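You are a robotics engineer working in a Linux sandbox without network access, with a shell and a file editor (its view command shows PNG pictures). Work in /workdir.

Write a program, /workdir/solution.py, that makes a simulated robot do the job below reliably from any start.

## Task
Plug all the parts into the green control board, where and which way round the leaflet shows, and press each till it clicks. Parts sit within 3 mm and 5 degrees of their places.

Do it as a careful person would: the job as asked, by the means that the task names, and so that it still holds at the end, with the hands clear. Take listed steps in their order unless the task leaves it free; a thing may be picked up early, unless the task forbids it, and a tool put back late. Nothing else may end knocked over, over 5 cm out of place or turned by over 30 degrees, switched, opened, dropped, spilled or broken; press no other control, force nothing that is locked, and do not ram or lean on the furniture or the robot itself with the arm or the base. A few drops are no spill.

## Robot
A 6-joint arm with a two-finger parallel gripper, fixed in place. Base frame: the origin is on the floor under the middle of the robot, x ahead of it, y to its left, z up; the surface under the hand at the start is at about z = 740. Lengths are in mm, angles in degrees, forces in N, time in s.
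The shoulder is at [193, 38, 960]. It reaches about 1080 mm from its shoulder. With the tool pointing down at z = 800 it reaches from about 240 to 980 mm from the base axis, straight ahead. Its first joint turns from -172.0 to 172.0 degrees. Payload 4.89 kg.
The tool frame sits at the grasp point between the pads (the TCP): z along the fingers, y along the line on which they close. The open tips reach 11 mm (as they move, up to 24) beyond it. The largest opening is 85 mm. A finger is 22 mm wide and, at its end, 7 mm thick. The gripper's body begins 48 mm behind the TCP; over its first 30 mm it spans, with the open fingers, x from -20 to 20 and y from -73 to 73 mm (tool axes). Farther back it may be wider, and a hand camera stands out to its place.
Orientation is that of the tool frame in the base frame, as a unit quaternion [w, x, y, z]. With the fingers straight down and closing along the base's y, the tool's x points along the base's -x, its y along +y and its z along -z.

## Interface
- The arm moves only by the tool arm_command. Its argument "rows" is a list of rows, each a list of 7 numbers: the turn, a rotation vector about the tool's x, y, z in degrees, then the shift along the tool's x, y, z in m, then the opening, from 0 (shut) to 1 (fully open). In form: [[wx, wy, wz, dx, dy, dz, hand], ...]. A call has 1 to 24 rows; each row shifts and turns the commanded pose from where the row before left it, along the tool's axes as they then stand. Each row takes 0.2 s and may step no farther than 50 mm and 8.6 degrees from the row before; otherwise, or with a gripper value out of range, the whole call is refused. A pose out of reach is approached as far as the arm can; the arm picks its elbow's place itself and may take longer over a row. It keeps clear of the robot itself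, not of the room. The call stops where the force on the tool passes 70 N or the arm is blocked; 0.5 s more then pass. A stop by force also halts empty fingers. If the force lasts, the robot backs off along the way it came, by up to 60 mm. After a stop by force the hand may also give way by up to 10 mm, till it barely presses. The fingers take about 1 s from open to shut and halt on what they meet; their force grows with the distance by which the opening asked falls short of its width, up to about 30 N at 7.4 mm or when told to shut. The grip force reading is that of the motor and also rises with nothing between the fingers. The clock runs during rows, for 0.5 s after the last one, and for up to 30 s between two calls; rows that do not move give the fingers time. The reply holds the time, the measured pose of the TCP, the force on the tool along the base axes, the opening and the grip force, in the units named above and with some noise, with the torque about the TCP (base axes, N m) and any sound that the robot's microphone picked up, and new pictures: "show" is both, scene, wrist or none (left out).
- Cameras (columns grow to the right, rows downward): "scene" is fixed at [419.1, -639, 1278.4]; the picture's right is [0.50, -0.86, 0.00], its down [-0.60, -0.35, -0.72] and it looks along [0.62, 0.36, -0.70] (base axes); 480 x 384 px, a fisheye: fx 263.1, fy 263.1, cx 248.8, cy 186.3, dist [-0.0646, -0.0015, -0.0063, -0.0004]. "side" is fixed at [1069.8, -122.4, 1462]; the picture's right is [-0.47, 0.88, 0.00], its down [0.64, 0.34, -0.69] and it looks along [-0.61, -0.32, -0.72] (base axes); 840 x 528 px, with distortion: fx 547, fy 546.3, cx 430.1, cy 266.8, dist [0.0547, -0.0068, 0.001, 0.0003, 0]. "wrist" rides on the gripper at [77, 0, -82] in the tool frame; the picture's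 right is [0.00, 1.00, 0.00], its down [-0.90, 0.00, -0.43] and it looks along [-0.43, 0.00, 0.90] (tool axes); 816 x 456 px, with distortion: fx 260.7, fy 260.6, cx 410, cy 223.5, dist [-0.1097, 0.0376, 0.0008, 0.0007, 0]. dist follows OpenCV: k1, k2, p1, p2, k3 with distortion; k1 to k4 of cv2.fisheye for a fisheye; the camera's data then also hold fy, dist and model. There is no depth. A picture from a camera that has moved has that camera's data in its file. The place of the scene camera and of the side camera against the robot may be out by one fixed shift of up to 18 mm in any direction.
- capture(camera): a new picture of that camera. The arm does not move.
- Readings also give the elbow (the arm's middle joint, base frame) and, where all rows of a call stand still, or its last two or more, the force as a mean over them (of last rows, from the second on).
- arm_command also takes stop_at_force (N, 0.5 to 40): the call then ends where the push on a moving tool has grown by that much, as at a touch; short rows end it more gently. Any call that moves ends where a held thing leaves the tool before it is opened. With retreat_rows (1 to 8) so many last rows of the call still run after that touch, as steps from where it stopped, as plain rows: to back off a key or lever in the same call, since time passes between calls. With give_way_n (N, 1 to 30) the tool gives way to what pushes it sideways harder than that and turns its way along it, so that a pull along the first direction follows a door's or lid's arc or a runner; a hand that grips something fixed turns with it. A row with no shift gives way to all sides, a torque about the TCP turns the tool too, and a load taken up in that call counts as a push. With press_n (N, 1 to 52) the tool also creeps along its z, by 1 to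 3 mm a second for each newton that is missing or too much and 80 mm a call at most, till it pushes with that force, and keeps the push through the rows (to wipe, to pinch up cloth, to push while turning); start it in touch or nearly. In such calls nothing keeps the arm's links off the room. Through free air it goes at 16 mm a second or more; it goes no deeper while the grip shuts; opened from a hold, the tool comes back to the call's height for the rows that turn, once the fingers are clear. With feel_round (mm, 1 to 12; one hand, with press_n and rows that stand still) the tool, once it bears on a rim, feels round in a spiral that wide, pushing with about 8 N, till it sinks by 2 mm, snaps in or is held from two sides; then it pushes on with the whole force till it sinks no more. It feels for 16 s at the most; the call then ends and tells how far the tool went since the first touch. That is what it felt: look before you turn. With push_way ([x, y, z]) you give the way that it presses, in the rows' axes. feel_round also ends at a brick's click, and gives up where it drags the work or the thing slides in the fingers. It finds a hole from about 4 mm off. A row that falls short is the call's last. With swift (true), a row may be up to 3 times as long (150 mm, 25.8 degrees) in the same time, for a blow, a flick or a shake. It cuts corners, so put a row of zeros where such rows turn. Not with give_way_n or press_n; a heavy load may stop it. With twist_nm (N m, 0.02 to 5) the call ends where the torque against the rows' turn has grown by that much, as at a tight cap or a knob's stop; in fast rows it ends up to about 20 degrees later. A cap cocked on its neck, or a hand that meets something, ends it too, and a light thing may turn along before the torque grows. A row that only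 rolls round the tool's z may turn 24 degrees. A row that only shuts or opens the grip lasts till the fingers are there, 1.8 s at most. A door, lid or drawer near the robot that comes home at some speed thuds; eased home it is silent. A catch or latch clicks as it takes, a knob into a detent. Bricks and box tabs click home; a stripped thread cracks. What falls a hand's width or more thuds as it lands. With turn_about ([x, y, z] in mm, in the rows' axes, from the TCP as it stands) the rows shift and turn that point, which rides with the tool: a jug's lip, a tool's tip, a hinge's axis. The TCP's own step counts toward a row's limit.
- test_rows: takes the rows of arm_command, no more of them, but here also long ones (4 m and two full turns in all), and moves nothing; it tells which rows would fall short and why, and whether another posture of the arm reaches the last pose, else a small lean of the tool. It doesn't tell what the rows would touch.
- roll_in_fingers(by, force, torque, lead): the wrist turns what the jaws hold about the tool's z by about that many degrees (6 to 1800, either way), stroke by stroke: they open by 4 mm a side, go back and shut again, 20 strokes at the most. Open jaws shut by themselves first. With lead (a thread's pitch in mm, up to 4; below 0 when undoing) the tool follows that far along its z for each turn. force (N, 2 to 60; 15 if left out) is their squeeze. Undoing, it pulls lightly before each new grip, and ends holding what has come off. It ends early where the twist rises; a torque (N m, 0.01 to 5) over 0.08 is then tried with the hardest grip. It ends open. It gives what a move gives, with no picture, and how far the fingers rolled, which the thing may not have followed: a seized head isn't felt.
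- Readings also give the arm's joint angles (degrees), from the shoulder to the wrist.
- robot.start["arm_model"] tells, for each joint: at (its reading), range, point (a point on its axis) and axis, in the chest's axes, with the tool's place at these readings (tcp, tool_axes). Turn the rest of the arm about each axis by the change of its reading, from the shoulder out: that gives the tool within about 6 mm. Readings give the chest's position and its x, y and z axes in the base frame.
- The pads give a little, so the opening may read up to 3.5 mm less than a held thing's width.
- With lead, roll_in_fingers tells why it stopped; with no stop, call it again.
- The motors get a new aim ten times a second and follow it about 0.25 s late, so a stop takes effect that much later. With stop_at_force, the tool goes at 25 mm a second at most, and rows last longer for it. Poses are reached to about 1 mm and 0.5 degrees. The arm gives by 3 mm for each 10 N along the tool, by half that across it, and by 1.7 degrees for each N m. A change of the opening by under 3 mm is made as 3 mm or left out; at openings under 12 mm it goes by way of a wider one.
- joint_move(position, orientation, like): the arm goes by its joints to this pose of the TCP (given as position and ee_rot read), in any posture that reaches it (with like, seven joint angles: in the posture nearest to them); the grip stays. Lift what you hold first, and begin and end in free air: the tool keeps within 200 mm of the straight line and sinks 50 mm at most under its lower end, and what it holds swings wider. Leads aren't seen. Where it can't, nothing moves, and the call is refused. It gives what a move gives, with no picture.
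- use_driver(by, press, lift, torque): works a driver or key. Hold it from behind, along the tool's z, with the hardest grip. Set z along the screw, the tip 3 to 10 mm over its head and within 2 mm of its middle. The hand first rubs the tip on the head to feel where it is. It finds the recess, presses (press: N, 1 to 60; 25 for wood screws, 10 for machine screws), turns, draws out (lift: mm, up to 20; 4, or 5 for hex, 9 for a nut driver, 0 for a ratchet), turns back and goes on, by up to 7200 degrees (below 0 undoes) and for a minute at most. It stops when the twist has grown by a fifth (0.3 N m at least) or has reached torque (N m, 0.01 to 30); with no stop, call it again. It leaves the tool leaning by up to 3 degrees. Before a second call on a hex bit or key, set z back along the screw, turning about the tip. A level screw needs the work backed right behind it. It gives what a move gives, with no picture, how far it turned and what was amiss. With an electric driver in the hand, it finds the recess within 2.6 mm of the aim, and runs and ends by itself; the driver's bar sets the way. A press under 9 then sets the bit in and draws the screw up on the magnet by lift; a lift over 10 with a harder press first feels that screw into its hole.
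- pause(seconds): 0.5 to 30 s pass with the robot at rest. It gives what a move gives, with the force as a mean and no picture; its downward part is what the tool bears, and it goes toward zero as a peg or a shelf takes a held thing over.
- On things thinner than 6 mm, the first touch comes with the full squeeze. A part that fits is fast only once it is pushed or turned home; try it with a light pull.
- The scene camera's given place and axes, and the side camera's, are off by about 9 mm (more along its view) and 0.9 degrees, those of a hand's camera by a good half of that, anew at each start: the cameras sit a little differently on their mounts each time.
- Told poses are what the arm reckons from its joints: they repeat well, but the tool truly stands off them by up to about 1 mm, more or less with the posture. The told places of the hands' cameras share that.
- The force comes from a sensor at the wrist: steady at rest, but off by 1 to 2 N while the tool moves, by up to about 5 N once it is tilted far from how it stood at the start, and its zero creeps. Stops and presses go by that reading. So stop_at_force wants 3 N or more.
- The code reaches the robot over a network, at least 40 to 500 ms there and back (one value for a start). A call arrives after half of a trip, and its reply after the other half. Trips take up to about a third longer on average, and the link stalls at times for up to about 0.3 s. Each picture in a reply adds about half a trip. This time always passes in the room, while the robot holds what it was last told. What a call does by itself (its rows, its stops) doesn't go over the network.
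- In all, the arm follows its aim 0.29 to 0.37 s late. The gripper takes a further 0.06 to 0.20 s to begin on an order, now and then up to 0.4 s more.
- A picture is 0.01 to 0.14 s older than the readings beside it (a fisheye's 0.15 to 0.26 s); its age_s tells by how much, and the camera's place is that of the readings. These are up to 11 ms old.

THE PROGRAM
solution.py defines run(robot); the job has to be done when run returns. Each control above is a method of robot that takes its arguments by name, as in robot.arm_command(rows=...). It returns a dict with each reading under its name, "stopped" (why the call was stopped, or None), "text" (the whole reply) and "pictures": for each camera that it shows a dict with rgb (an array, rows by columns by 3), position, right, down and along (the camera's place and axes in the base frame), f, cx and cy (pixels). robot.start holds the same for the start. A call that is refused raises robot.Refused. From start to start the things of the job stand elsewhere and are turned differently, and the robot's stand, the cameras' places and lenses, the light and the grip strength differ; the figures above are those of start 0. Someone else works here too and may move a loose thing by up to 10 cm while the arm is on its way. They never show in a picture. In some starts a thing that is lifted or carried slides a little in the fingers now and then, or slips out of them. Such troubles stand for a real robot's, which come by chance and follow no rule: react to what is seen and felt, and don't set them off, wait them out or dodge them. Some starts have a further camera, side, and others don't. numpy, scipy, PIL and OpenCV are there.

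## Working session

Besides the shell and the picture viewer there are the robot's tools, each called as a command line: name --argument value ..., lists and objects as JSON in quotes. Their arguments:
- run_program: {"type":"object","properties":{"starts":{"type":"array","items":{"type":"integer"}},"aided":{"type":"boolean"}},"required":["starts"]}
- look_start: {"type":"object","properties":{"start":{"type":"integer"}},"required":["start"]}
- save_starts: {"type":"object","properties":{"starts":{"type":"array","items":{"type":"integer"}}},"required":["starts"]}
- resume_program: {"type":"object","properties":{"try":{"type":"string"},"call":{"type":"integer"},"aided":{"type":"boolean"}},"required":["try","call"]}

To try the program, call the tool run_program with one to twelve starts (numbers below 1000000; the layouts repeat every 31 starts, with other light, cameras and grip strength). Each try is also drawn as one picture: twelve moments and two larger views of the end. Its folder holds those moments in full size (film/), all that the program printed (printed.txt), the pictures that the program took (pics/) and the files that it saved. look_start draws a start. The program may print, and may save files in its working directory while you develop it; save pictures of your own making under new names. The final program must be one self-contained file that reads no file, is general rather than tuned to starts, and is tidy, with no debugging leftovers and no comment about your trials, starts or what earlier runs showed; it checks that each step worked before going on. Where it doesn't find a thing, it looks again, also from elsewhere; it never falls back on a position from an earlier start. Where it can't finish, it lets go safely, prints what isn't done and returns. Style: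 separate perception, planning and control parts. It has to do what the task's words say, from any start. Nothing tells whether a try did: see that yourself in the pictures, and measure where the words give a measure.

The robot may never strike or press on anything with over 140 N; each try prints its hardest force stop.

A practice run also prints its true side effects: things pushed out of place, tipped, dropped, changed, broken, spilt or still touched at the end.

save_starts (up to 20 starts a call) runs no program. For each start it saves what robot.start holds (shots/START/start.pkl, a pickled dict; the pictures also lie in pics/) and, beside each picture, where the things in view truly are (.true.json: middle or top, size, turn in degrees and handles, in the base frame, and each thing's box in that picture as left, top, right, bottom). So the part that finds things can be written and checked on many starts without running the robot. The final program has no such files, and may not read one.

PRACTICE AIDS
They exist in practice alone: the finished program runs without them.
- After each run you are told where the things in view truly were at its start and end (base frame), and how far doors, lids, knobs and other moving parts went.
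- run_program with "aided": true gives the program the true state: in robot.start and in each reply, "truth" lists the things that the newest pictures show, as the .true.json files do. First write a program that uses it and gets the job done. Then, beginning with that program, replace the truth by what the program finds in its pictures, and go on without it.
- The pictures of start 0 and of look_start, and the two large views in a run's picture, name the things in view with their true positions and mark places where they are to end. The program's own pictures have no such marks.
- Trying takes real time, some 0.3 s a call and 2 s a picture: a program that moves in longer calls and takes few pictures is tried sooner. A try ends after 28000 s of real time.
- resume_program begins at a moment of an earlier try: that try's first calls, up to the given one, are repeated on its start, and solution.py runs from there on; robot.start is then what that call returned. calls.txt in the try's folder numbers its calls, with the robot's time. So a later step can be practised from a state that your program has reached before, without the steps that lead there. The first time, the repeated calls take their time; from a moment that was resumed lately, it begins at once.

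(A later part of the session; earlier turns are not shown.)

run_program --starts '[92,93,94,95,96,97,98,99,100,101]'

```text
start 92: the program ran to its end; ended at 996 s after 533 calls; force stops 0; side effects: none; picture: runs/032_start92/film.png
truly, at the start (base frame, mm): carrier board middle [590.0, -596.0, 759.0], turned -180.0 degrees; processor module middle [762.0, -474.0, 749.0], turned -18.0 degrees; motor driver middle [764.0, -584.0, 751.0], turned -76.0 degrees; motor driver middle [445.0, -391.0, 751.0], turned -15.0 degrees; radio module middle [791.0, -390.0, 749.0], turned -150.0 degrees; relay middle [527.0, -715.0, 748.0], turned -58.0 degrees; relay middle [746.0, -401.0, 748.0], turned 114.0 degrees; terminal block middle [605.0, -435.0, 749.0], turned 65.0 degrees; terminal block middle [442.0, -624.0, 746.0], turned -78.0 degrees; blade fuse middle [649.0, -712.0, 743.0], turned 22.0 degrees; display module middle [775.0, -652.0, 749.0], turned -12.0 degrees; buzzer middle [742.0, -526.0, 749.0], turned 20.0 degrees; distance sensor middle [617.0, -386.0, 747.0], turned -18.0 degrees; speed knob middle [452.0, -711.0, 748.0], turned 100.0 degrees
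truly, at the end (base frame, mm): carrier board middle [590.0, -596.0, 759.0], turned 180.0 degrees; processor module middle [605.0, -596.0, 767.0], turned -180.0 degrees; motor driver middle [550.0, -596.0, 768.0], turned 180.0 degrees; motor driver middle [512.0, -596.0, 768.0], turned 180.0 degrees; radio module middle [664.0, -596.0, 771.0], turned 180.0 degrees; relay middle [548.0, -644.0, 769.0], turned 0.0 degrees; relay middle [512.0, -644.0, 769.0], turned 0.0 degrees; terminal block middle [626.0, -644.0, 768.0], turned 1.0 degrees; terminal block middle [666.0, -644.0, 768.0], turned 0.0 degrees; blade fuse middle [587.0, -644.0, 767.0], turned 0.0 degrees; display module middle [618.0, -552.0, 767.0], turned -179.0 degrees; buzzer middle [668.0, -550.0, 766.0], turned -55.0 degrees; distance sensor middle [520.0, -550.0, 772.0], turned 180.0 degrees; speed knob middle [568.0, -550.0, 774.0], turned -169.0 degrees; control board leaflet middle [548.0, -874.0, 873.0], turned 176.0 degrees; parts holder middle [546.0, -461.0, 748.0], turned 179.0 degrees
All the parts are plugged in.

start 93: the program ran to its end; ended at 948 s after 456 calls; force stops 0; side effects: none; picture: runs/032_start93/film.png
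truly, at the start (base frame, mm): carrier board middle [656.0, -517.0, 759.0], turned -173.0 degrees; processor module middle [451.0, -514.0, 749.0], turned 1.0 degrees; motor driver middle [385.0, -300.0, 751.0], turned 58.0 degrees; motor driver middle [448.0, -558.0, 751.0], turned 5.0 degrees; radio module middle [632.0, -294.0, 749.0], turned -60.0 degrees; relay middle [499.0, -564.0, 748.0], turned -149.0 degrees; relay middle [455.0, -349.0, 748.0], turned -121.0 degrees; terminal block middle [425.0, -420.0, 746.0], turned -64.0 degrees; terminal block middle [829.0, -357.0, 746.0], turned -14.0 degrees; blade fuse middle [481.0, -425.0, 743.0], turned 94.0 degrees; display module middle [845.0, -512.0, 749.0], turned 103.0 degrees; buzzer middle [428.0, -298.0, 749.0], turned 80.0 degrees; distance sensor middle [790.0, -291.0, 747.0], turned -137.0 degrees; speed knob middle [462.0, -608.0, 748.0], turned -5.0 degrees; blue lead middle [282.0, -426.0, 748.0]; black lead middle [283.0, -506.0, 748.0]
truly, at the end (base frame, mm): carrier board middle [656.0, -516.0, 759.0], turned -173.0 degrees; processor module middle [670.0, -515.0, 767.0], turned -173.0 degrees; motor driver middle [578.0, -526.0, 768.0], turned -172.0 degrees; motor driver middle [616.0, -521.0, 768.0], turned -173.0 degrees; radio module middle [729.0, -507.0, 771.0], turned -173.0 degrees; relay middle [584.0, -574.0, 769.0], turned 7.0 degrees; relay middle [620.0, -569.0, 769.0], turned 7.0 degrees; terminal block middle [697.0, -560.0, 768.0], turned 7.0 degrees; terminal block middle [737.0, -555.0, 768.0], turned 7.0 degrees; blade fuse middle [659.0, -564.0, 767.0], turned 7.0 degrees; display module middle [678.0, -469.0, 767.0], turned -174.0 degrees; buzzer middle [727.0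, -461.0, 766.0], turned 47.0 degrees; distance sensor middle [581.0, -480.0, 772.0], turned -173.0 degrees; speed knob middle [628.0, -473.0, 774.0], turned 98.0 degrees; control board leaflet middle [596.0, -742.0, 873.0], turned 177.0 degrees; parts holder middle [640.0, -356.0, 748.0], turned -180.0 degrees
All the parts are plugged in.

start 94: the program ran to its end; ended at 1310 s after 613 calls; force stops 0; side effects: none; picture: runs/032_start94/film.png
truly, at the start (base frame, mm): carrier board middle [600.0, -492.0, 759.0], turned -179.0 degrees; processor module middle [768.0, -605.0, 749.0], turned -46.0 degrees; motor driver middle [418.0, -616.0, 751.0], turned 49.0 degrees; motor driver middle [451.0, -423.0, 751.0], turned -32.0 degrees; radio module middle [747.0, -305.0, 749.0], turned 104.0 degrees; relay middle [699.0, -615.0, 748.0], turned 177.0 degrees; relay middle [391.0, -427.0, 748.0], turned -79.0 degrees; terminal block middle [790.0, -457.0, 746.0], turned -144.0 degrees; terminal block middle [373.0, -366.0, 746.0], turned 162.0 degrees; blade fuse middle [561.0, -307.0, 743.0], turned 81.0 degrees; display module middle [778.0, -395.0, 749.0], turned 180.0 degrees; buzzer middle [515.0, -288.0, 749.0], turned -6.0 degrees; distance sensor middle [628.0, -336.0, 749.0], turned 49.0 degrees; speed knob middle [426.0, -566.0, 748.0], turned -103.0 degrees; red plug middle [130.0, -606.0, 766.0], turned 0.0 degrees; red plug middle [130.0, -566.0, 766.0], turned 0.0 degrees
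truly, at the end (base frame, mm): carrier board middle [600.0, -491.0, 759.0], turned -178.0 degrees; processor module middle [615.0, -491.0, 767.0], turned -178.0 degrees; motor driver middle [522.0, -494.0, 768.0], turned -178.0 degrees; motor driver middle [560.0, -492.0, 768.0], turned -178.0 degrees; radio module middle [674.0, -489.0, 771.0], turned -178.0 degrees; relay middle [559.0, -540.0, 769.0], turned 2.0 degrees; relay middle [523.0, -542.0, 769.0], turned 2.0 degrees; terminal block middle [637.0, -538.0, 768.0], turned 2.0 degrees; terminal block middle [677.0, -537.0, 768.0], turned 2.0 degrees; blade fuse middle [598.0, -539.0, 767.0], turned 2.0 degrees; display module middle [626.0, -446.0, 767.0], turned -178.0 degrees; buzzer middle [676.0, -443.0, 766.0], turned -39.0 degrees; distance sensor middle [528.0, -448.0, 772.0], turned -178.0 degrees; speed knob middle [576.0, -446.0, 774.0], turned -26.0 degrees; control board leaflet middle [598.0, -768.0, 873.0], turned 177.0 degrees; parts holder middle [581.0, -369.0, 748.0], turned -180.0 degrees
processor module: the part has slipped out of the fingers
processor module: the part doesn't go into its socket
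All the parts are plugged in.

start 95: the program ran to its end; ended at 1313 s after 602 calls; force stops 0; side effects: none; picture: runs/032_start95/film.png
truly, at the start (base frame, mm): carrier board middle [605.0, 308.0, 759.0], turned -45.0 degrees; processor module middle [331.0, 334.0, 749.0], turned -6.0 degrees; motor driver middle [661.0, 418.0, 751.0], turned 99.0 degrees; motor driver middle [731.0, 204.0, 751.0], turned -36.0 degrees; radio module middle [461.0, 408.0, 749.0], turned -175.0 degrees; relay middle [621.0, 95.0, 748.0], turned 152.0 degrees; relay middle [698.0, 94.0, 748.0], turned -130.0 degrees; terminal block middle [367.0, 237.0, 746.0], turned -121.0 degrees; terminal block middle [505.0, 462.0, 746.0], turned 143.0 degrees; blade fuse middle [561.0, 506.0, 743.0], turned -128.0 degrees; display module middle [383.0, 390.0, 749.0], turned -36.0 degrees; buzzer middle [429.0, 359.0, 749.0], turned 145.0 degrees; distance sensor middle [566.0, 181.0, 749.0], turned -15.0 degrees; speed knob middle [585.0, 38.0, 748.0], turned -48.0 degrees; lithium cell middle [216.0, 648.0, 757.0], turned -45.0 degrees; lithium cell middle [177.0, 610.0, 757.0], turned -45.0 degrees
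truly, at the end (base frame, mm): carrier board middle [625.0, 285.0, 759.0], turned -44.0 degrees; processor module middle [614.0, 295.0, 767.0], turned -44.0 degrees; motor driver middle [681.0, 231.0, 768.0], turned -44.0 degrees; motor driver middle [654.0, 257.0, 768.0], turned -44.0 degrees; radio module middle [571.0, 336.0, 771.0], turned -43.0 degrees; relay middle [688.0, 290.0, 769.0], turned 137.0 degrees; relay middle [714.0, 265.0, 769.0], turned 136.0 degrees; terminal block middle [603.0, 372.0, 768.0], turned 137.0 degrees; terminal block middle [632.0, 344.0, 768.0], turned -44.0 degrees; blade fuse middle [601.0, 257.0, 764.0], turned -108.0 degrees; display module middle [574.0, 272.0, 767.0], turned -44.0 degrees; buzzer middle [536.0, 305.0, 766.0], turned 152.0 degrees; distance sensor middle [644.0, 203.0, 772.0], turned -44.0 degrees; speed knob middle [609.0, 236.0, 774.0], turned -82.0 degrees; control board leaflet middle [829.0, 479.0, 873.0], turned -35.0 degrees; parts holder middle [485.0, 223.0, 748.0], turned -49.0 degrees
terminal block: the part has slipped out of the fingers
blade fuse: there is no free way for the arm
blade fuse: there is no free way for the arm
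blade fuse: there is no free way for the arm
blade fuse: there is no free way for the arm
blade fuse: there is no free way for the arm
blade fuse: there is no free way for the arm
blade fuse: there is no free way for the arm
blade fuse: there is no free way for the arm
blade fuse: there is no free way for the arm
blade fuse: there is no free way for the arm
blade fuse: there is no free way for the arm
blade fuse: there is no free way for the arm
blade fuse: the part has slipped out of the fingers
blade fuse: there is no way to grasp it
blade fuse: there is no way to grasp it
blade fuse: there is no way to grasp it
blade fuse: there is no way to grasp it
blade fuse: there is no way to grasp it
blade fuse: there is no way to grasp it
blade fuse: there is no way to grasp it
blade fuse: there is no way to grasp it
blade fuse: there is no way to grasp it
blade fuse: there is no way to grasp it
blade fuse: there is no way to grasp it
Not plugged in: blade fuse.

start 96: the program ran to its end; ended at 1154 s after 594 calls; force stops 0; side effects: none; picture: runs/032_start96/film.png
truly, at the start (base frame, mm): carrier board middle [446.0, 640.0, 759.0], turned -90.0 degrees; processor module middle [444.0, 842.0, 749.0], turned 35.0 degrees; motor driver middle [397.0, 786.0, 751.0], turned -161.0 degrees; motor driver middle [309.0, 443.0, 751.0], turned 6.0 degrees; radio module middle [294.0, 785.0, 749.0], turned -139.0 degrees; relay middle [228.0, 608.0, 748.0], turned 87.0 degrees; relay middle [221.0, 654.0, 748.0], turned -172.0 degrees; terminal block middle [272.0, 501.0, 746.0], turned 22.0 degrees; terminal block middle [244.0, 725.0, 746.0], turned 116.0 degrees; blade fuse middle [286.0, 850.0, 743.0], turned 138.0 degrees; display module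 middle [224.0, 814.0, 749.0], turned 161.0 degrees; buzzer middle [492.0, 788.0, 749.0], turned -89.0 degrees; distance sensor middle [422.0, 475.0, 747.0], turned 97.0 degrees; speed knob middle [506.0, 466.0, 748.0], turned -26.0 degrees; yellow lead middle [296.0, 283.0, 748.0]; blue lead middle [376.0, 283.0, 748.0]
truly, at the end (base frame, mm): carrier board middle [417.0, 634.0, 759.0], turned -89.0 degrees; processor module middle [416.0, 648.0, 767.0], turned -89.0 degrees; motor driver middle [417.0, 594.0, 768.0], turned -89.0 degrees; motor driver middle [418.0, 556.0, 768.0], turned -89.0 degrees; radio module middle [415.0, 708.0, 771.0], turned -89.0 degrees; relay middle [466.0, 556.0, 769.0], turned 90.0 degrees; relay middle [465.0, 592.0, 769.0], turned 91.0 degrees; terminal block middle [463.0, 710.0, 768.0], turned 91.0 degrees; terminal block middle [464.0, 670.0, 768.0], turned 91.0 degrees; blade fuse middle [465.0, 631.0, 767.0], turned 91.0 degrees; display module middle [372.0, 661.0, 767.0], turned -89.0 degrees; buzzer middle [369.0, 711.0, 766.0], turned -133.0 degrees; distance sensor middle [372.0, 563.0, 772.0], turned -89.0 degrees; speed knob middle [371.0, 611.0, 774.0], turned 23.0 degrees; control board leaflet middle [676.0, 632.0, 873.0], turned -93.0 degrees; parts holder middle [306.0, 640.0, 748.0], turned -90.0 degrees
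processor module: the part can't be set there as it is now held
All the parts are plugged in.

start 97: the program ran to its end; ended at 1168 s after 540 calls; force stops 0; side effects: none; picture: runs/032_start97/film.png
truly, at the start (base frame, mm): carrier board middle [590.0, -496.0, 759.0], turned -180.0 degrees; processor module middle [764.0, -559.0, 749.0], turned -32.0 degrees; motor driver middle [589.0, -618.0, 751.0], turned 170.0 degrees; motor driver middle [419.0, -607.0, 751.0], turned -55.0 degrees; radio module middle [568.0, -297.0, 749.0], turned 131.0 degrees; relay middle [334.0, -470.0, 748.0], turned -7.0 degrees; relay middle [446.0, -398.0, 748.0], turned -9.0 degrees; terminal block middle [767.0, -346.0, 746.0], turned -40.0 degrees; terminal block middle [770.0, -417.0, 746.0], turned -125.0 degrees; blade fuse middle [789.0, -504.0, 743.0], turned -14.0 degrees; display module middle [739.0, -467.0, 749.0], turned -169.0 degrees; buzzer middle [689.0, -280.0, 749.0], turned -68.0 degrees; distance sensor middle [416.0, -328.0, 747.0], turned -104.0 degrees; speed knob middle [356.0, -348.0, 748.0], turned 28.0 degrees; parts holder middle [590.0, -356.0, 748.0], turned -180.0 degrees; yellow lead middle [233.0, -346.0, 748.0]
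truly, at the end (base frame, mm): carrier board middle [590.0, -496.0, 759.0], turned -180.0 degrees; processor module middle [604.0, -496.0, 767.0], turned -180.0 degrees; motor driver middle [550.0, -496.0, 768.0], turned 180.0 degrees; motor driver middle [512.0, -496.0, 768.0], turned -180.0 degrees; radio module middle [664.0, -496.0, 771.0], turned 180.0 degrees; relay middle [512.0, -544.0, 769.0], turned -1.0 degrees; relay middle [548.0, -544.0, 769.0], turned 0.0 degrees; terminal block middle [626.0, -544.0, 768.0], turned 0.0 degrees; terminal block middle [666.0, -544.0, 768.0], turned 180.0 degrees; blade fuse middle [587.0, -544.0, 767.0], turned 0.0 degrees; display module middle [618.0, -452.0, 767.0], turned 180.0 degrees; buzzer middle [668.0, -450.0, 766.0], turned -127.0 degrees; distance sensor middle [520.0, -451.0, 772.0], turned -180.0 degrees; speed knob middle [568.0, -450.0, 774.0], turned 98.0 degrees; control board leaflet middle [537.0, -779.0, 873.0], turned 177.0 degrees; parts holder middle [590.0, -356.0, 748.0], turned -180.0 degrees
All the parts are plugged in.

start 98: the program ran to its end; ended at 1087 s after 532 calls; force stops 0; side effects: none; picture: runs/032_start98/film.png
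truly, at the start (base frame, mm): carrier board middle [690.0, -534.0, 759.0], turned -179.0 degrees; processor module middle [717.0, -344.0, 749.0], turned 23.0 degrees; motor driver middle [443.0, -380.0, 751.0], turned -146.0 degrees; motor driver middle [642.0, -355.0, 751.0], turned -176.0 degrees; radio module middle [837.0, -404.0, 749.0], turned 84.0 degrees; relay middle [505.0, -691.0, 748.0], turned 39.0 degrees; relay middle [821.0, -348.0, 748.0], turned -98.0 degrees; terminal block middle [504.0, -523.0, 746.0], turned 59.0 degrees; terminal block middle [489.0, -347.0, 746.0], turned 53.0 degrees; blade fuse middle [899.0, -395.0, 743.0], turned -94.0 degrees; display module middle [845.0, -564.0, 749.0], turned 96.0 degrees; buzzer middle [855.0, -467.0, 749.0], turned -131.0 degrees; distance sensor middle [537.0, -407.0, 747.0], turned 120.0 degrees; speed knob middle [562.0, -653.0, 748.0], turned 16.0 degrees; parts holder middle [690.0, -406.0, 748.0], turned -180.0 degrees; yellow lead middle [333.0, -396.0, 748.0]
truly, at the end (base frame, mm): carrier board middle [690.0, -535.0, 759.0], turned -179.0 degrees; processor module middle [705.0, -534.0, 767.0], turned -179.0 degrees; motor driver middle [612.0, -536.0, 768.0], turned -179.0 degrees; motor driver middle [650.0, -535.0, 768.0], turned -179.0 degrees; radio module middle [764.0, -533.0, 771.0], turned -179.0 degrees; relay middle [648.0, -583.0, 769.0], turned 1.0 degrees; relay middle [612.0, -584.0, 769.0], turned 1.0 degrees; terminal block middle [766.0, -581.0, 768.0], turned 1.0 degrees; terminal block middle [726.0, -582.0, 768.0], turned 1.0 degrees; blade fuse middle [687.0, -583.0, 767.0], turned 0.0 degrees; display module middle [717.0, -490.0, 767.0], turned -179.0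 degrees; buzzer middle [767.0, -487.0, 766.0], turned 173.0 degrees; distance sensor middle [619.0, -490.0, 772.0], turned -179.0 degrees; speed knob middle [667.0, -489.0, 774.0], turned 93.0 degrees; parts holder middle [690.0, -406.0, 748.0], turned -180.0 degrees; control board leaflet middle [672.0, -826.0, 873.0], turned -179.0 degrees
relay: the part has slipped out of the fingers
All the parts are plugged in.

start 99: the program ran to its end; ended at 1256 s after 607 calls; force stops 0; side effects: none; picture: runs/032_start99/film.png
truly, at the start (base frame, mm): carrier board middle [488.0, -574.0, 759.0], turned 171.0 degrees; processor module middle [642.0, -353.0, 749.0], turned -29.0 degrees; motor driver middle [223.0, -433.0, 751.0], turned 179.0 degrees; motor driver middle [232.0, -550.0, 751.0], turned 80.0 degrees; radio module middle [704.0, -560.0, 749.0], turned 25.0 degrees; relay middle [299.0, -516.0, 748.0], turned -157.0 degrees; relay middle [573.0, -348.0, 748.0], turned -148.0 degrees; terminal block middle [289.0, -409.0, 746.0], turned 56.0 degrees; terminal block middle [349.0, -387.0, 746.0], turned 135.0 degrees; blade fuse middle [640.0, -533.0, 743.0], turned -11.0 degrees; display module middle [686.0, -475.0, 749.0], turned 59.0 degrees; buzzer middle [647.0, -672.0, 749.0], turned 62.0 degrees; distance sensor middle [287.0, -591.0, 747.0], turned 36.0 degrees; speed knob middle [286.0, -456.0, 748.0], turned -61.0 degrees; black plug middle [30.0, -536.0, 766.0], turned 0.0 degrees; blue plug middle [30.0, -496.0, 766.0], turned 0.0 degrees
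truly, at the end (base frame, mm): carrier board middle [485.0, -571.0, 759.0], turned 170.0 degrees; processor module middle [500.0, -574.0, 767.0], turned 170.0 degrees; motor driver middle [446.0, -564.0, 768.0], turned 170.0 degrees; motor driver middle [409.0, -557.0, 768.0], turned 170.0 degrees; radio module middle [558.0, -585.0, 771.0], turned 169.0 degrees; relay middle [435.0, -611.0, 769.0], turned -10.0 degrees; relay middle [400.0, -604.0, 769.0], turned -10.0 degrees; terminal block middle [512.0, -625.0, 768.0], turned -11.0 degrees; terminal block middle [551.0, -633.0, 768.0], turned -10.0 degrees; blade fuse middle [474.0, -618.0, 767.0], turned -10.0 degrees; display module middle [521.0, -533.0, 767.0], turned 170.0 degrees; buzzer middle [570.0, -540.0, 766.0], turned 43.0 degrees; distance sensor middle [425.0, -514.0, 772.0], turned 170.0 degrees; speed knob middle [472.0, -522.0, 774.0], turned 15.0 degrees; control board leaflet middle [436.0, -819.0, 873.0], turned -175.0 degrees; parts holder middle [490.0, -406.0, 748.0], turned -180.0 degrees
motor driver: the part has slipped out of the fingers
relay: the part isn't where it was seen
All the parts are plugged in.

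start 100: the program ran to its end; ended at 980 s after 509 calls; force stops 0; side effects: none; picture: runs/032_start100/film.png
truly, at the start (base frame, mm): carrier board middle [653.0, -491.0, 759.0], turned -179.0 degrees; processor module middle [830.0, -514.0, 749.0], turned -119.0 degrees; motor driver middle [826.0, -390.0, 751.0], turned -129.0 degrees; motor driver middle [420.0, -582.0, 751.0], turned -116.0 degrees; radio module middle [869.0, -439.0, 749.0], turned 74.0 degrees; relay middle [488.0, -513.0, 748.0], turned 108.0 degrees; relay middle [459.0, -325.0, 748.0], turned 72.0 degrees; terminal block middle [802.0, -580.0, 746.0], turned -45.0 degrees; terminal block middle [461.0, -402.0, 746.0], turned -1.0 degrees; blade fuse middle [507.0, -281.0, 743.0], turned 146.0 degrees; display module middle [800.0, -270.0, 749.0], turned 158.0 degrees; buzzer middle [789.0, -344.0, 749.0], turned 90.0 degrees; distance sensor middle [708.0, -256.0, 747.0], turned 55.0 degrees; speed knob middle [418.0, -380.0, 748.0], turned -58.0 degrees; parts holder middle [640.0, -356.0, 748.0], turned -180.0 degrees
truly, at the end (base frame, mm): carrier board middle [653.0, -490.0, 759.0], turned -179.0 degrees; processor module middle [668.0, -490.0, 767.0], turned -179.0 degrees; motor driver middle [575.0, -492.0, 768.0], turned -179.0 degrees; motor driver middle [613.0, -491.0, 768.0], turned -179.0 degrees; radio module middle [727.0, -489.0, 771.0], turned -179.0 degrees; relay middle [612.0, -539.0, 769.0], turned 2.0 degrees; relay middle [576.0, -540.0, 769.0], turned 1.0 degrees; terminal block middle [730.0, -537.0, 768.0], turned 1.0 degrees; terminal block middle [690.0, -538.0, 768.0], turned 1.0 degrees; blade fuse middle [651.0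, -538.0, 767.0], turned 3.0 degrees; display module middle [681.0, -446.0, 767.0], turned -179.0 degrees; buzzer middle [731.0, -443.0, 766.0], turned 16.0 degrees; distance sensor middle [583.0, -446.0, 772.0], turned -179.0 degrees; speed knob middle [631.0, -445.0, 774.0], turned -2.0 degrees; control board leaflet middle [637.0, -728.0, 873.0], turned -178.0 degrees; parts holder middle [640.0, -356.0, 748.0], turned -180.0 degrees
All the parts are plugged in.

start 101: the program ran to its end; ended at 1111 s after 554 calls; force stops 0; side effects: none; picture: runs/032_start101/film.png
truly, at the start (base frame, mm): carrier board middle [778.0, -482.0, 759.0], turned 176.0 degrees; processor module middle [726.0, -302.0, 749.0], turned 177.0 degrees; motor driver middle [572.0, -345.0, 751.0], turned -47.0 degrees; motor driver middle [590.0, -301.0, 751.0], turned -23.0 degrees; radio module middle [933.0, -401.0, 749.0], turned -75.0 degrees; relay middle [605.0, -517.0, 748.0], turned 170.0 degrees; relay middle [512.0, -545.0, 748.0], turned -113.0 degrees; terminal block middle [509.0, -361.0, 746.0], turned 68.0 degrees; terminal block middle [955.0, -293.0, 746.0], turned -120.0 degrees; blade fuse middle [579.0, -402.0, 743.0], turned -167.0 degrees; display module middle [897.0, -334.0, 749.0], turned 173.0 degrees; buzzer middle [717.0, -626.0, 749.0], turned 115.0 degrees; distance sensor middle [825.0, -277.0, 747.0], turned -133.0 degrees; speed knob middle [498.0, -476.0, 748.0], turned 95.0 degrees; blue plug middle [280.0, -406.0, 766.0], turned 0.0 degrees; yellow plug middle [280.0, -366.0, 766.0], turned 0.0 degrees
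truly, at the end (base frame, mm): carrier board middle [777.0, -482.0, 759.0], turned 176.0 degrees; processor module middle [792.0, -483.0, 767.0], turned 176.0 degrees; motor driver middle [700.0, -476.0, 768.0], turned 176.0 degrees; motor driver middle [738.0, -479.0, 768.0], turned 175.0 degrees; radio module middle [851.0, -487.0, 771.0], turned 176.0 degrees; relay middle [732.0, -526.0, 769.0], turned -4.0 degrees; relay middle [696.0, -524.0, 769.0], turned -4.0 degrees; terminal block middle [850.0, -535.0, 768.0], turned -3.0 degrees; terminal block middle [810.0, -532.0, 768.0], turned -4.0 degrees; blade fuse middle [771.0, -529.0, 768.0], turned -4.0 degrees; display module middle [809.0, -440.0, 767.0], turned 176.0 degrees; buzzer middle [859.0, -441.0, 766.0], turned 138.0 degrees; distance sensor middle [711.0, -431.0, 772.0], turned 176.0 degrees; speed knob middle [759.0, -434.0, 774.0], turned 148.0 degrees; parts holder middle [740.0, -356.0, 748.0], turned -180.0 degrees; control board leaflet middle [713.0, -776.0, 873.0], turned 174.0 degrees
All the parts are plugged in.
```

View /workdir/runs/032_start95/film.png

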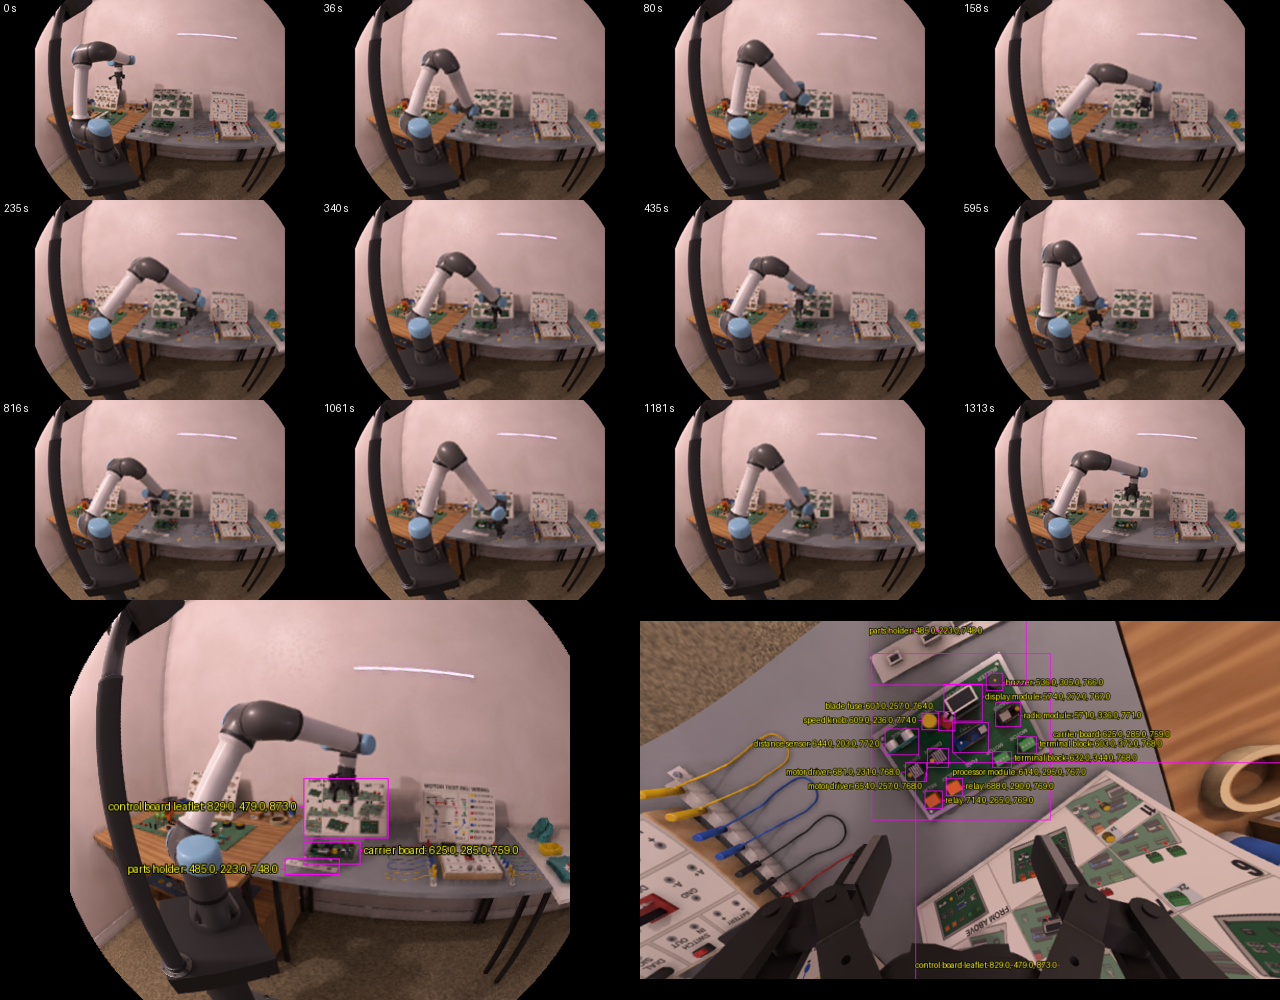

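```bash
cd /workdir && ls runs/032_start95 && ls runs/032_start95/pics | wc -l && ls runs/032_start95/pics | tail -40 && tail -130 runs/032_start95/calls.txt | cut -c1-200; wc -l src/*
```

```text
calls.txt
film
film.png
pics
printed.txt
solution.py
294
606_wrist.json
606_wrist.png
609_wrist.json
609_wrist.png
611_wrist.json
611_wrist.png
614_wrist.json
614_wrist.png
616_wrist.json
616_wrist.png
619_wrist.json
619_wrist.png
622_wrist.json
622_wrist.png
626_wrist.json
626_wrist.png
628_wrist.json
628_wrist.png
631_wrist.json
631_wrist.png
633_wrist.json
633_wrist.png
636_wrist.json
636_wrist.png
638_wrist.json
638_wrist.png
641_wrist.json
641_wrist.png
643_wrist.json
643_wrist.png
646_wrist.json
646_wrist.png
648_wrist.json
648_wrist.png
650_wrist.json
650_wrist.png
652_wrist.json
652_wrist.png
655_wrist.json
655_wrist.png
473 1029.3 s arm_command
474 1031.3 s arm_command
475 1033.4 s arm_command
476 1035.2 s arm_command
477 1037.1 s arm_command
478 1038.3 s arm_command
479 1041.3 s arm_command
480 1042.3 s arm_command
481 1043.4 s arm_command
482 1047.3 s arm_command
483 1048.3 s arm_command
484 1058.7 s arm_command
485 1059.7 s arm_command
486 1060.9 s arm_command
487 1062.0 s arm_command
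488 1064.0 s arm_command
489 1066.8 s arm_command
490 1067.9 s arm_command
491 1068.9 s arm_command
492 1070.0 s arm_command
493 1071.0 s arm_command
494 1072.7 s arm_command
495 1073.7 s arm_command
496 1076.0 s arm_command
497 1078.8 s arm_command
498 1079.9 s arm_command
499 1081.4 s arm_command
500 1083.0 s arm_command
501 1084.1 s arm_command
502 1085.2 s arm_command
503 1086.2 s arm_command
504 1089.6 s arm_command
505 1091.7 s arm_command
506 1093.7 s arm_command
507 1095.2 s arm_command
508 1097.0 s arm_command
509 1098.3 s arm_command
510 1100.2 s arm_command
511 1101.2 s arm_command
512 1103.5 s arm_command
513 1104.6 s arm_command
514 1108.6 s arm_command
515 1109.7 s arm_command
516 1113.3 s arm_command
517 1114.4 s arm_command
518 1119.4 s arm_command
519 1120.4 s arm_command
520 1124.1 s arm_command
521 1125.1 s arm_command
522 1134.3 s arm_command
523 1135.3 s arm_command
524 1136.5 s arm_command
525 1138.6 s arm_command
526 1141.2 s arm_command
527 1142.2 s arm_command
528 1143.2 s arm_command
529 1144.3 s arm_command
530 1146.0 s arm_command
531 1147.0 s arm_command
532 1149.4 s arm_command
533 1152.8 s arm_command
534 1153.9 s arm_command
535 1156.2 s arm_command
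536 1157.2 s arm_command
537 1159.9 s arm_command
538 1161.0 s arm_command
539 1165.1 s arm_command
540 1166.1 s arm_command
541 1169.5 s arm_command
542 1172.2 s arm_command
543 1173.3 s arm_command
544 1176.7 s arm_command
545 1177.8 s arm_command
546 1181.3 s arm_command
547 1184.0 s arm_command
548 1185.1 s arm_command
549 1188.9 s arm_command
550 1190.0 s arm_command
551 1193.4 s arm_command
552 1196.2 s arm_command
553 1197.2 s arm_command
554 1201.1 s arm_command
555 1202.1 s arm_command
556 1205.6 s arm_command
557 1208.3 s arm_command
558 1209.4 s arm_command
559 1213.3 s arm_command
560 1214.3 s arm_command
561 1217.8 s arm_command
562 1220.6 s arm_command
563 1221.6 s arm_command
564 1225.5 s arm_command
565 1226.5 s arm_command
566 1230.2 s arm_command
567 1232.9 s arm_command
568 1233.9 s arm_command
569 1237.8 s arm_command
570 1238.9 s arm_command
571 1239.9 s arm_command
572 1243.5 s arm_command
573 1246.2 s arm_command
574 1247.3 s arm_command
575 1251.1 s arm_command
576 1252.2 s arm_command
577 1255.7 s arm_command
578 1258.4 s arm_command
579 1259.5 s arm_command
580 1263.3 s arm_command
581 1264.4 s arm_command
582 1267.9 s arm_command
583 1270.6 s arm_command
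584 1271.7 s arm_command
585 1275.5 s arm_command
586 1276.6 s arm_command
587 1280.2 s arm_command
588 1282.9 s arm_command
589 1284.0 s arm_command
590 1287.8 s arm_command
591 1288.9 s arm_command
592 1292.4 s arm_command
593 1295.5 s arm_command
594 1296.5 s arm_command
595 1298.8 s arm_command
596 1299.8 s arm_command
597 1303.5 s arm_command
598 1304.6 s arm_command
599 1308.0 s arm_command
600 1309.1 s arm_command
601 1311.9 s arm_command
602 1312.9 s arm_command
    26 src/0_head.py
   216 src/a_geometry.py
   305 src/b_models.py
   860 src/c_perception.py
   538 src/d_planning.py
   799 src/e_control.py
  2744 total
```

```bash
cd /workdir && sed -n 1,420p src/e_control.py
```

```text
# ======================================================================================
# Control: the arm, looking round, and the job itself
# ======================================================================================

MAX_ROWS = 24
TOUCH_FORCE = 4.0                    # ends a careful move
GUIDE_FORCE = 10.0                   # lets a part find its way into a socket
DRAG_FORCE = 3.0                     # on a part that is slid along
PRESS_FORCES = (20.0, 32.0)          # tried in turn until the part clicks
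HANDLINGS = 12                       # of one part, before it is given up
NEIGHBOURHOOD = 70.0                 # of a part, in which others can be in the fingers' way


class Trouble(Exception):
    """A step didn't work out. The message tells what was seen or felt."""


class Lost(Trouble):
    """A part is nowhere to be seen."""


@dataclass
class Hold:
    """The part in the hand."""

    kind: Kind
    grasp: Grasps
    imprint: Imprint = None          # None once it isn't known how the part sits in the fingers

    @property
    def in_tool(self):
        return inverse(self.grasp.tools[0])

    @in_tool.setter
    def in_tool(self, at):
        self.grasp.tools[0] = inverse(at)

    @property
    def width(self):
        return self.grasp.widths[0]


class Arm:
    """Turns poses into the robot's rows, and keeps track of the hand and of what it holds."""

    def __init__(self, robot, scene):
        self.robot, self.scene, self.reading = robot, scene, robot.start
        self.kinematics = Kinematics(robot.start)
        self.offset = np.zeros(3)        # of the place that the pictures tell from the one read
        self.alignments = 0
        self.aim = self.tool             # where the rows so far have sent the hand
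        self.command = FULL_OPENING
        self.hold = None
        self.slipped_at = None           # where the hand was when it last lost a part
        self.clicks = 0

    @property
    def tool(self):
        w, x, y, z = self.reading["ee_rot"]
        rotation = Rotation.from_quat((x, y, z, w)).as_matrix()
        return pose(rotation, self.reading["position"] + self.offset)

    @property
    def opening(self):
        return float(np.clip(self.reading["grip_width"], 0, FULL_OPENING))

    def follow(self, tools, **options):
        """Send the hand through the poses, one row each. False if it was stopped on the way."""
        steps = [untwist(inverse(last) @ tool) for last, tool in zip([self.aim, *tools], tools)]
        rows = [[*step[:3].tolist(), *(step[3:] / 1000).tolist(), self.command / FULL_OPENING]
                for step in steps]
        for first in range(0, len(rows), MAX_ROWS):
            try:
                self.reading = self.robot.arm_command(rows=rows[first:first + MAX_ROWS], **options)
            except self.robot.Refused as refusal:
                raise Trouble(f"a move was refused: {refusal}") from refusal
            heard, stopped = str(self.reading.get("heard")), self.reading["stopped"]
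            clicked = "snap" in heard or "click" in heard
            self.clicks += clicked
            reached = tools[:first + MAX_ROWS][-1]
            self.aim = self.tool if stopped or "press_n" in options else reached
            if self.hold is not None and (self.opening < 2 or "left the tool" in str(stopped)):
                self.hold, self.slipped_at = None, self.tool[:3, 3]
                raise Trouble("the part has slipped out of the fingers")
            if not clicked and ("blocked" in str(stopped) or "passed its limit" in str(stopped)):
                raise Trouble(f"the arm has met something: {stopped}")
            if stopped:
                return False
        return True

    @staticmethod
    def line(start, goal, step):
        distance, angle = gap(start, goal)
        count = max(1, int(np.ceil(max(distance / step, angle / 7))))
        return [blend(start, goal, (index + 1) / count) for index in range(count)]

    def move(self, goal, step=15.0):
        """Go straight to a pose in free air."""
        if not self.follow(self.line(self.aim, goal, step)):
            raise Trouble(f"the arm was stopped: {self.reading['stopped']}")

    def creep(self, goal, step=4.0):
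        """Go straight toward a pose until the hand touches something. How far it stayed short."""
        arrived = self.follow(self.line(self.aim, goal, step), stop_at_force=TOUCH_FORCE)
        return 0.0 if arrived else gap(self.aim, goal)[0]

    def correct(self, tolerance):
        """Make up for the distance by which the hand has missed its aim."""
        goal = self.aim
        for _ in range(3):
            if max(gap(self.tool, goal)) < tolerance:
                return
            self.aim = blend(goal, self.tool, 0.7 if max(gap(self.tool, goal)) < 1 else 1.0)
            self.move(goal)
        if max(gap(self.tool, goal)) > 3:
            raise Trouble("the arm falls short of its aim")

    def navigator(self):
        load = np.zeros((0, 3))
        if self.hold is not None:
            load = apply(self.hold.in_tool, self.hold.kind.shape.corners)
        return Navigator(self.kinematics, self.scene, max(self.opening, self.command), load)

    def travel(self, goal):
        """Go to a pose in free air, over and round the obstacles."""
        route = self.navigator().route(self.aim, goal)
        if route is None:
            raise Trouble("there is no free way for the arm")
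        step, tools = 40.0 if self.hold is None else 28.0, []
        if gap(self.aim, route[0])[0] > 1:
            tools = self.line(self.aim, route[0], 15) + [route[0]]
        for tool, following in zip(route, route[1:]):
            distance, angle = gap(tools[-1] if tools else self.aim, following)
            if distance > step or angle > 8:
                tools.append(tool)
        tools += [route[-1]] * 2 + self.line(route[-1], goal, 15)
        if not self.follow(tools):
            raise Trouble(f"the arm was stopped: {self.reading['stopped']}")
        self.correct(1.5)

    def set_opening(self, opening):
        self.command = float(np.clip(opening, 0, FULL_OPENING))
        self.follow([self.aim] * 2)

    def touch_down(self, depth):
        """Lower the fingertips until they touch. Their height then, or None if they don't."""
        tools = self.line(self.aim, shift(z=-depth) @ self.aim, 0.6)
        if self.follow(tools, stop_at_force=TOUCH_FORCE):
            return None
        return lowest_tip(self.tool, self.opening)

    def press(self, force, feel=0.0, path=()):
        """Push straight down with this force: on the spot, feeling for a hole, or along a path."""
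        options = {"feel_round": feel} if feel else {}
        way = (self.aim[:3, :3].T @ -UP).tolist()
        tools = [*[self.aim] * (2 if feel else 6), *path]
        self.follow(tools, press_n=force, push_way=way, **options)

    def press_home(self):
        """Push ever harder until it clicks, then ease off. Whether it did click."""
        before = self.clicks
        for force in PRESS_FORCES:
            if self.clicks == before:
                self.press(force)
        self.press(1.0)
        return self.clicks > before

    def resists_pull(self):
        """Whether the held part stays put under a light pull."""
        return self.creep(shift(z=5) @ self.aim, 1) > 2

    def picture(self):
        """A picture of the wrist camera, taken at rest."""
        self.follow([self.aim], show="wrist")
        return self.reading["pictures"]["wrist"]

    def align(self, told):
        """Bring the readings into line with the tool's place as the newest picture tells it."""
        self.alignments += 1
        change = (told - self.tool)[:3, 3] / self.alignments
        self.offset, self.aim = self.offset + change, shift(*change) @ self.aim


class Scout:
    """Takes the wrist camera round, and keeps the scene up to date with what it shows."""

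    def __init__(self, arm, scene):
        self.arm, self.scene, self.camera = arm, scene, Camera()

    def view(self):
        view = self.camera.view(self.arm.picture(), self.arm.opening, self.scene)
        self.arm.align(view.tool)
        return view

    def things_in(self, view):
        """The things of the scene, with the part in the hand."""
        hold = self.arm.hold
        return self.scene.things() + ([(hold.kind.shape, view.tool @ hold.in_tool)] if hold else [])

    def look_at(self, target, distance, earlier=(), axis=(0, 0, 0)):
        if self.arm.hold is None:
            self.arm.command = FULL_OPENING
        tool = self.arm.navigator().viewpoint(target, distance, self.arm.aim, earlier, axis)
        if tool is None:
            raise Trouble(f"the camera can't be brought to see {np.round(target)}")
        self.arm.travel(tool)
        return self.view()

    # ---- the workplace ----

    def survey(self):
        """Find the board, the leaflet, the holder and the parts, and calibrate the camera."""
        scene = self.scene
        views = self.find_workplace()
        for distance in (180, 180, 180, 180, 150, 150, 150):
            views.append(self.look_at(scene.board[:3, 3], distance, views[2:]))
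            scene.board, agreeing = register_board(views[2:], scene.board, 14, scene.things(), True)
        if agreeing < 20:
            raise Trouble("the board's print can't be read")
        note("calibrated", agreeing, untwist(self.camera.correction), scene.board[:3, 3])
        scene.home, scene.leaflet = scene.board[:3, 3].copy(), find_leaflet(views, scene)[1]
        scene.edges = find_bench_edges(views, scene)
        self.place_holder(views)
        self.search([kind for kind in KINDS for _ in kind.seats], scene.bench[:3, 3], views)
        scene.clutter, scene.bench_points = find_clutter(views, scene), find_bench_points(scene)

    def find_workplace(self):
        """Find the board and its leaflet from high above. Returns the last two views."""
        scene, base = self.scene, self.arm.kinematics.base
        pictures = self.arm.robot.start["pictures"]
        fixed = [Camera().view(picture) for name, picture in pictures.items() if name != "wrist"]
        sighted = sorted((found for view in fixed for found in find_boards([view], base, 1000)[:2]),
                         key=lambda found: -found[0])
        ring = [turn("z", bearing) @ shift(700, 0, BENCH_HEIGHT + BOARD_HEIGHT)
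                for bearing in (0, -30, -60, 30, 60, -90, 90)]
        for scene.board in [at for score, at in sighted if score > 0.5] + ring:
            views = []
            for _ in range(4):
                try:
                    views.append(self.look_at(scene.board[:3, 3], 400, views))
                except Trouble:
                    break
                score, board = find_boards(views, scene.board[:3, 3], 260)[0]
                if score < 0.55:
                    break
                scene.board = board
                fit, leaflet = find_leaflet(views, scene)
                if len(views) > 1 and fit > 0.42:
                    scene.leaflet = leaflet
                    return views[-2:]
        raise Trouble("the board and its leaflet weren't found")

    def check_board(self, view):
        """Update the board's pose from a close view. Whether the view shows it where it was."""
        scene = self.scene
        board, agreeing = register_board([view], scene.board, 4, self.things_in(view))
        note("board", untwist(inverse(scene.board) @ board)[2:], agreeing)
        if agreeing:
            scene.board = board
        return agreeing > 0

    def refind_board(self):
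        """Look for the board from above, near where it was."""
        scene, views = self.scene, []
        for distance in (200, 260, 330, 330):
            views.append(self.look_at(scene.board[:3, 3], distance, views))
            for board in (scene.board, find_boards(views, scene.board[:3, 3], 130)[0][1]):
                board[2, 3] = scene.board[2, 3]
                board, agreeing = register_board(views, board, 12, [])
                note("refind", untwist(inverse(scene.board) @ board)[2:], agreeing)
                if agreeing >= 3:
                    scene.board = board
                    return
        raise Trouble("the board isn't where it was")

    def inspect(self):
        """Look over the board, and strike off the parts that aren't seen in their sockets."""
        scene, views = self.scene, []
        self.refind_board()
        for _ in range(3):
            views.append(self.look_at(scene.board[:3, 3], 180, views))
        for kind, seat in list(scene.seated):
            others = replace(scene, seated=list(scene.seated))
            others.seated.remove((kind, seat))
            verdict = judge(kind, scene.board @ shift(*seat), views, others, others.things())
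            note("inspect", kind.name, verdict)
            if verdict.evidence < 0 and verdict.outline < 0.3:
                scene.seated = others.seated

    def place_holder(self, views):
        score, holder = find_holder(views, self.scene)
        self.scene.holder = None
        if score > 0.25:
            close, doubts = best_views(views, holder[:3, 3], 4), (0.1, 0.1, 5, 8, 8, 0.3)
            self.scene.holder = refine(HOLDER, holder, close, doubts, self.scene.things())

    def check_holder(self, view):
        """Whether the holder is where it was, as far as the view tells; else it is looked for."""
        scene = self.scene
        if scene.holder is None:
            return False
        support, _, count = outline_support(HOLDER, scene.holder, view, self.things_in(view))
        if count < 180 or support > 0.42 or view.resolution(scene.holder[:3, 3]) < 1:
            return True
        views = []
        for distance in (330, 260, 260):
            views.append(self.look_at(scene.holder[:3, 3], distance, views))
        note("holder", support, count, scene.holder[:3, 3])
        self.place_holder(views)
        note("holder now", None if scene.holder is None else scene.holder[:3, 3])
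        return False

    # ---- loose parts ----

    def search(self, wanted, near, views):
        """Look round, adding to the views, until the wanted parts are known. Whether they are."""
        scene = self.scene
        grid = apply(scene.leaflet, list(product(range(-360, 361, 120), range(-480, 1, 110), [0])))
        grid, spots, visited = grid[scene.is_open(grid)], [], []
        for view in views:
            spots += self.take_stock(view, views, wanted)
        while scene.lacking(wanted) and len(visited) < 30:
            grid = [point for point in grid if not any(
                view.resolution(point) > 0.8 and view.shows(point, 60) > 0.7 for view in views)]
            leads = [(strength - norm(point - near) / 1200, point)
                     for strength, point in spots + [(0.42, point) for point in grid]
                     if not self.explained(point)
                     and all(norm(point - other) > 25 for other in visited)]
            if not leads:
                break
            _, target = max(leads, key=lambda lead: lead[0])
            visited.append(target)
            try:
                views.append(self.look_at(target, 190, best_views(views, target, 2)))
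            except Trouble:
                continue
            spots += self.take_stock(views[-1], views, wanted)
        return not scene.lacking(wanted)

    def explained(self, point):
        return any(norm(part.middle - point) < part.kind.shape.radius for part in self.scene.loose)

    def take_stock(self, view, views, wanted, around=None):
        """Add the parts that a view newly shows to the scene. Returns the other spots in it."""
        scene, doubtful = self.scene, []
        for strength, point in find_spots(view, scene):
            if self.explained(point) or around is not None and norm(point - around) > NEIGHBOURHOOD:
                continue
            part = None
            if view.resolution(point) > 0.85 and view in best_views(views, point, 2):
                part = identify(point, views, scene.unfitted, scene)
                missing = scene.lacking(wanted)
                if 0 < len(missing) < 3 and (part is None or not part.verdict.convincing):
                    part = identify(point, views, missing, scene, any_tilt=True)
            if part is None or not part.verdict.convincing:
                doubtful.append((strength, point))
            elif part.verdict.clear or part.verdict.witnesses > 1 and view.resolution(point) > 1.2:
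                note("found", part.kind.name, part.middle, part.verdict)
                self.admit(part)
            else:
                doubtful.append((strength + 0.1, point))
        return doubtful

    def admit(self, part):
        """Add a part to the scene. Of two that would take up the same room, the likelier stays."""
        scene = self.scene
        rivals = [other for other in scene.loose if overlap(part, other) > 0.12]
        scene.loose = [other for other in scene.loose if other not in rivals]
        if rivals:
            things = scene.things()
            fits = [fit_part(other.kind, other.pose, part.views, scene, things)
                    for other in [part, *rivals]]
            part = likeliest(polish(fit, scene, things) for fit in fits)
        scene.loose.append(part)

    def find(self, kind):
        """The loose parts of a kind, one after the other, each just seen where it lies."""
        scene, views = self.scene, []
        near, self.arm.slipped_at = self.arm.slipped_at, None
        wanted = [kind] * len(scene.free_seats(kind))
        for attempt in range(5):
            if scene.lacking(wanted):
                self.study_all(list(scene.loose) if attempt == 2 else scene.surplus)
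            if scene.lacking(wanted):
                around = self.arm.tool[:3, 3] if near is None else near
                views = self.seek(wanted, around, views[-8:])
            seen = False
            known = [part for part in scene.loose if part.kind is kind]
            known.sort(key=lambda part: part.verdict.quality if part.verdict else 1, reverse=True)
            for part in known:
                if part in scene.loose:
                    views = []
                    found = self.study(part, views)
                    if found is not None and found.kind is kind:
                        seen = True
                        yield found
                    elif near is None:
                        near = part.middle
            if seen:
                return

    def study_all(self, parts):
        """Look afresh at parts that may have been taken for the wrong kind."""
        for part in parts:
            try:
                if part in self.scene.loose:
                    self.study(part, [])
            except Trouble as trouble:
                print(f"While looking at the {part.kind.name}: {trouble}")

    def seek(self, wanted, near, views):
        """Search for missing parts, beginning near a point. Returns the views with the new ones.

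        If they aren't seen, they may hide in their own sockets or pockets: these are to be studied.
        """
        scene, kind = self.scene, wanted[0]
        near = np.r_[near[:2], scene.bench[2, 3]]
        views = [*views, self.look_at(near, 230, views)]
```

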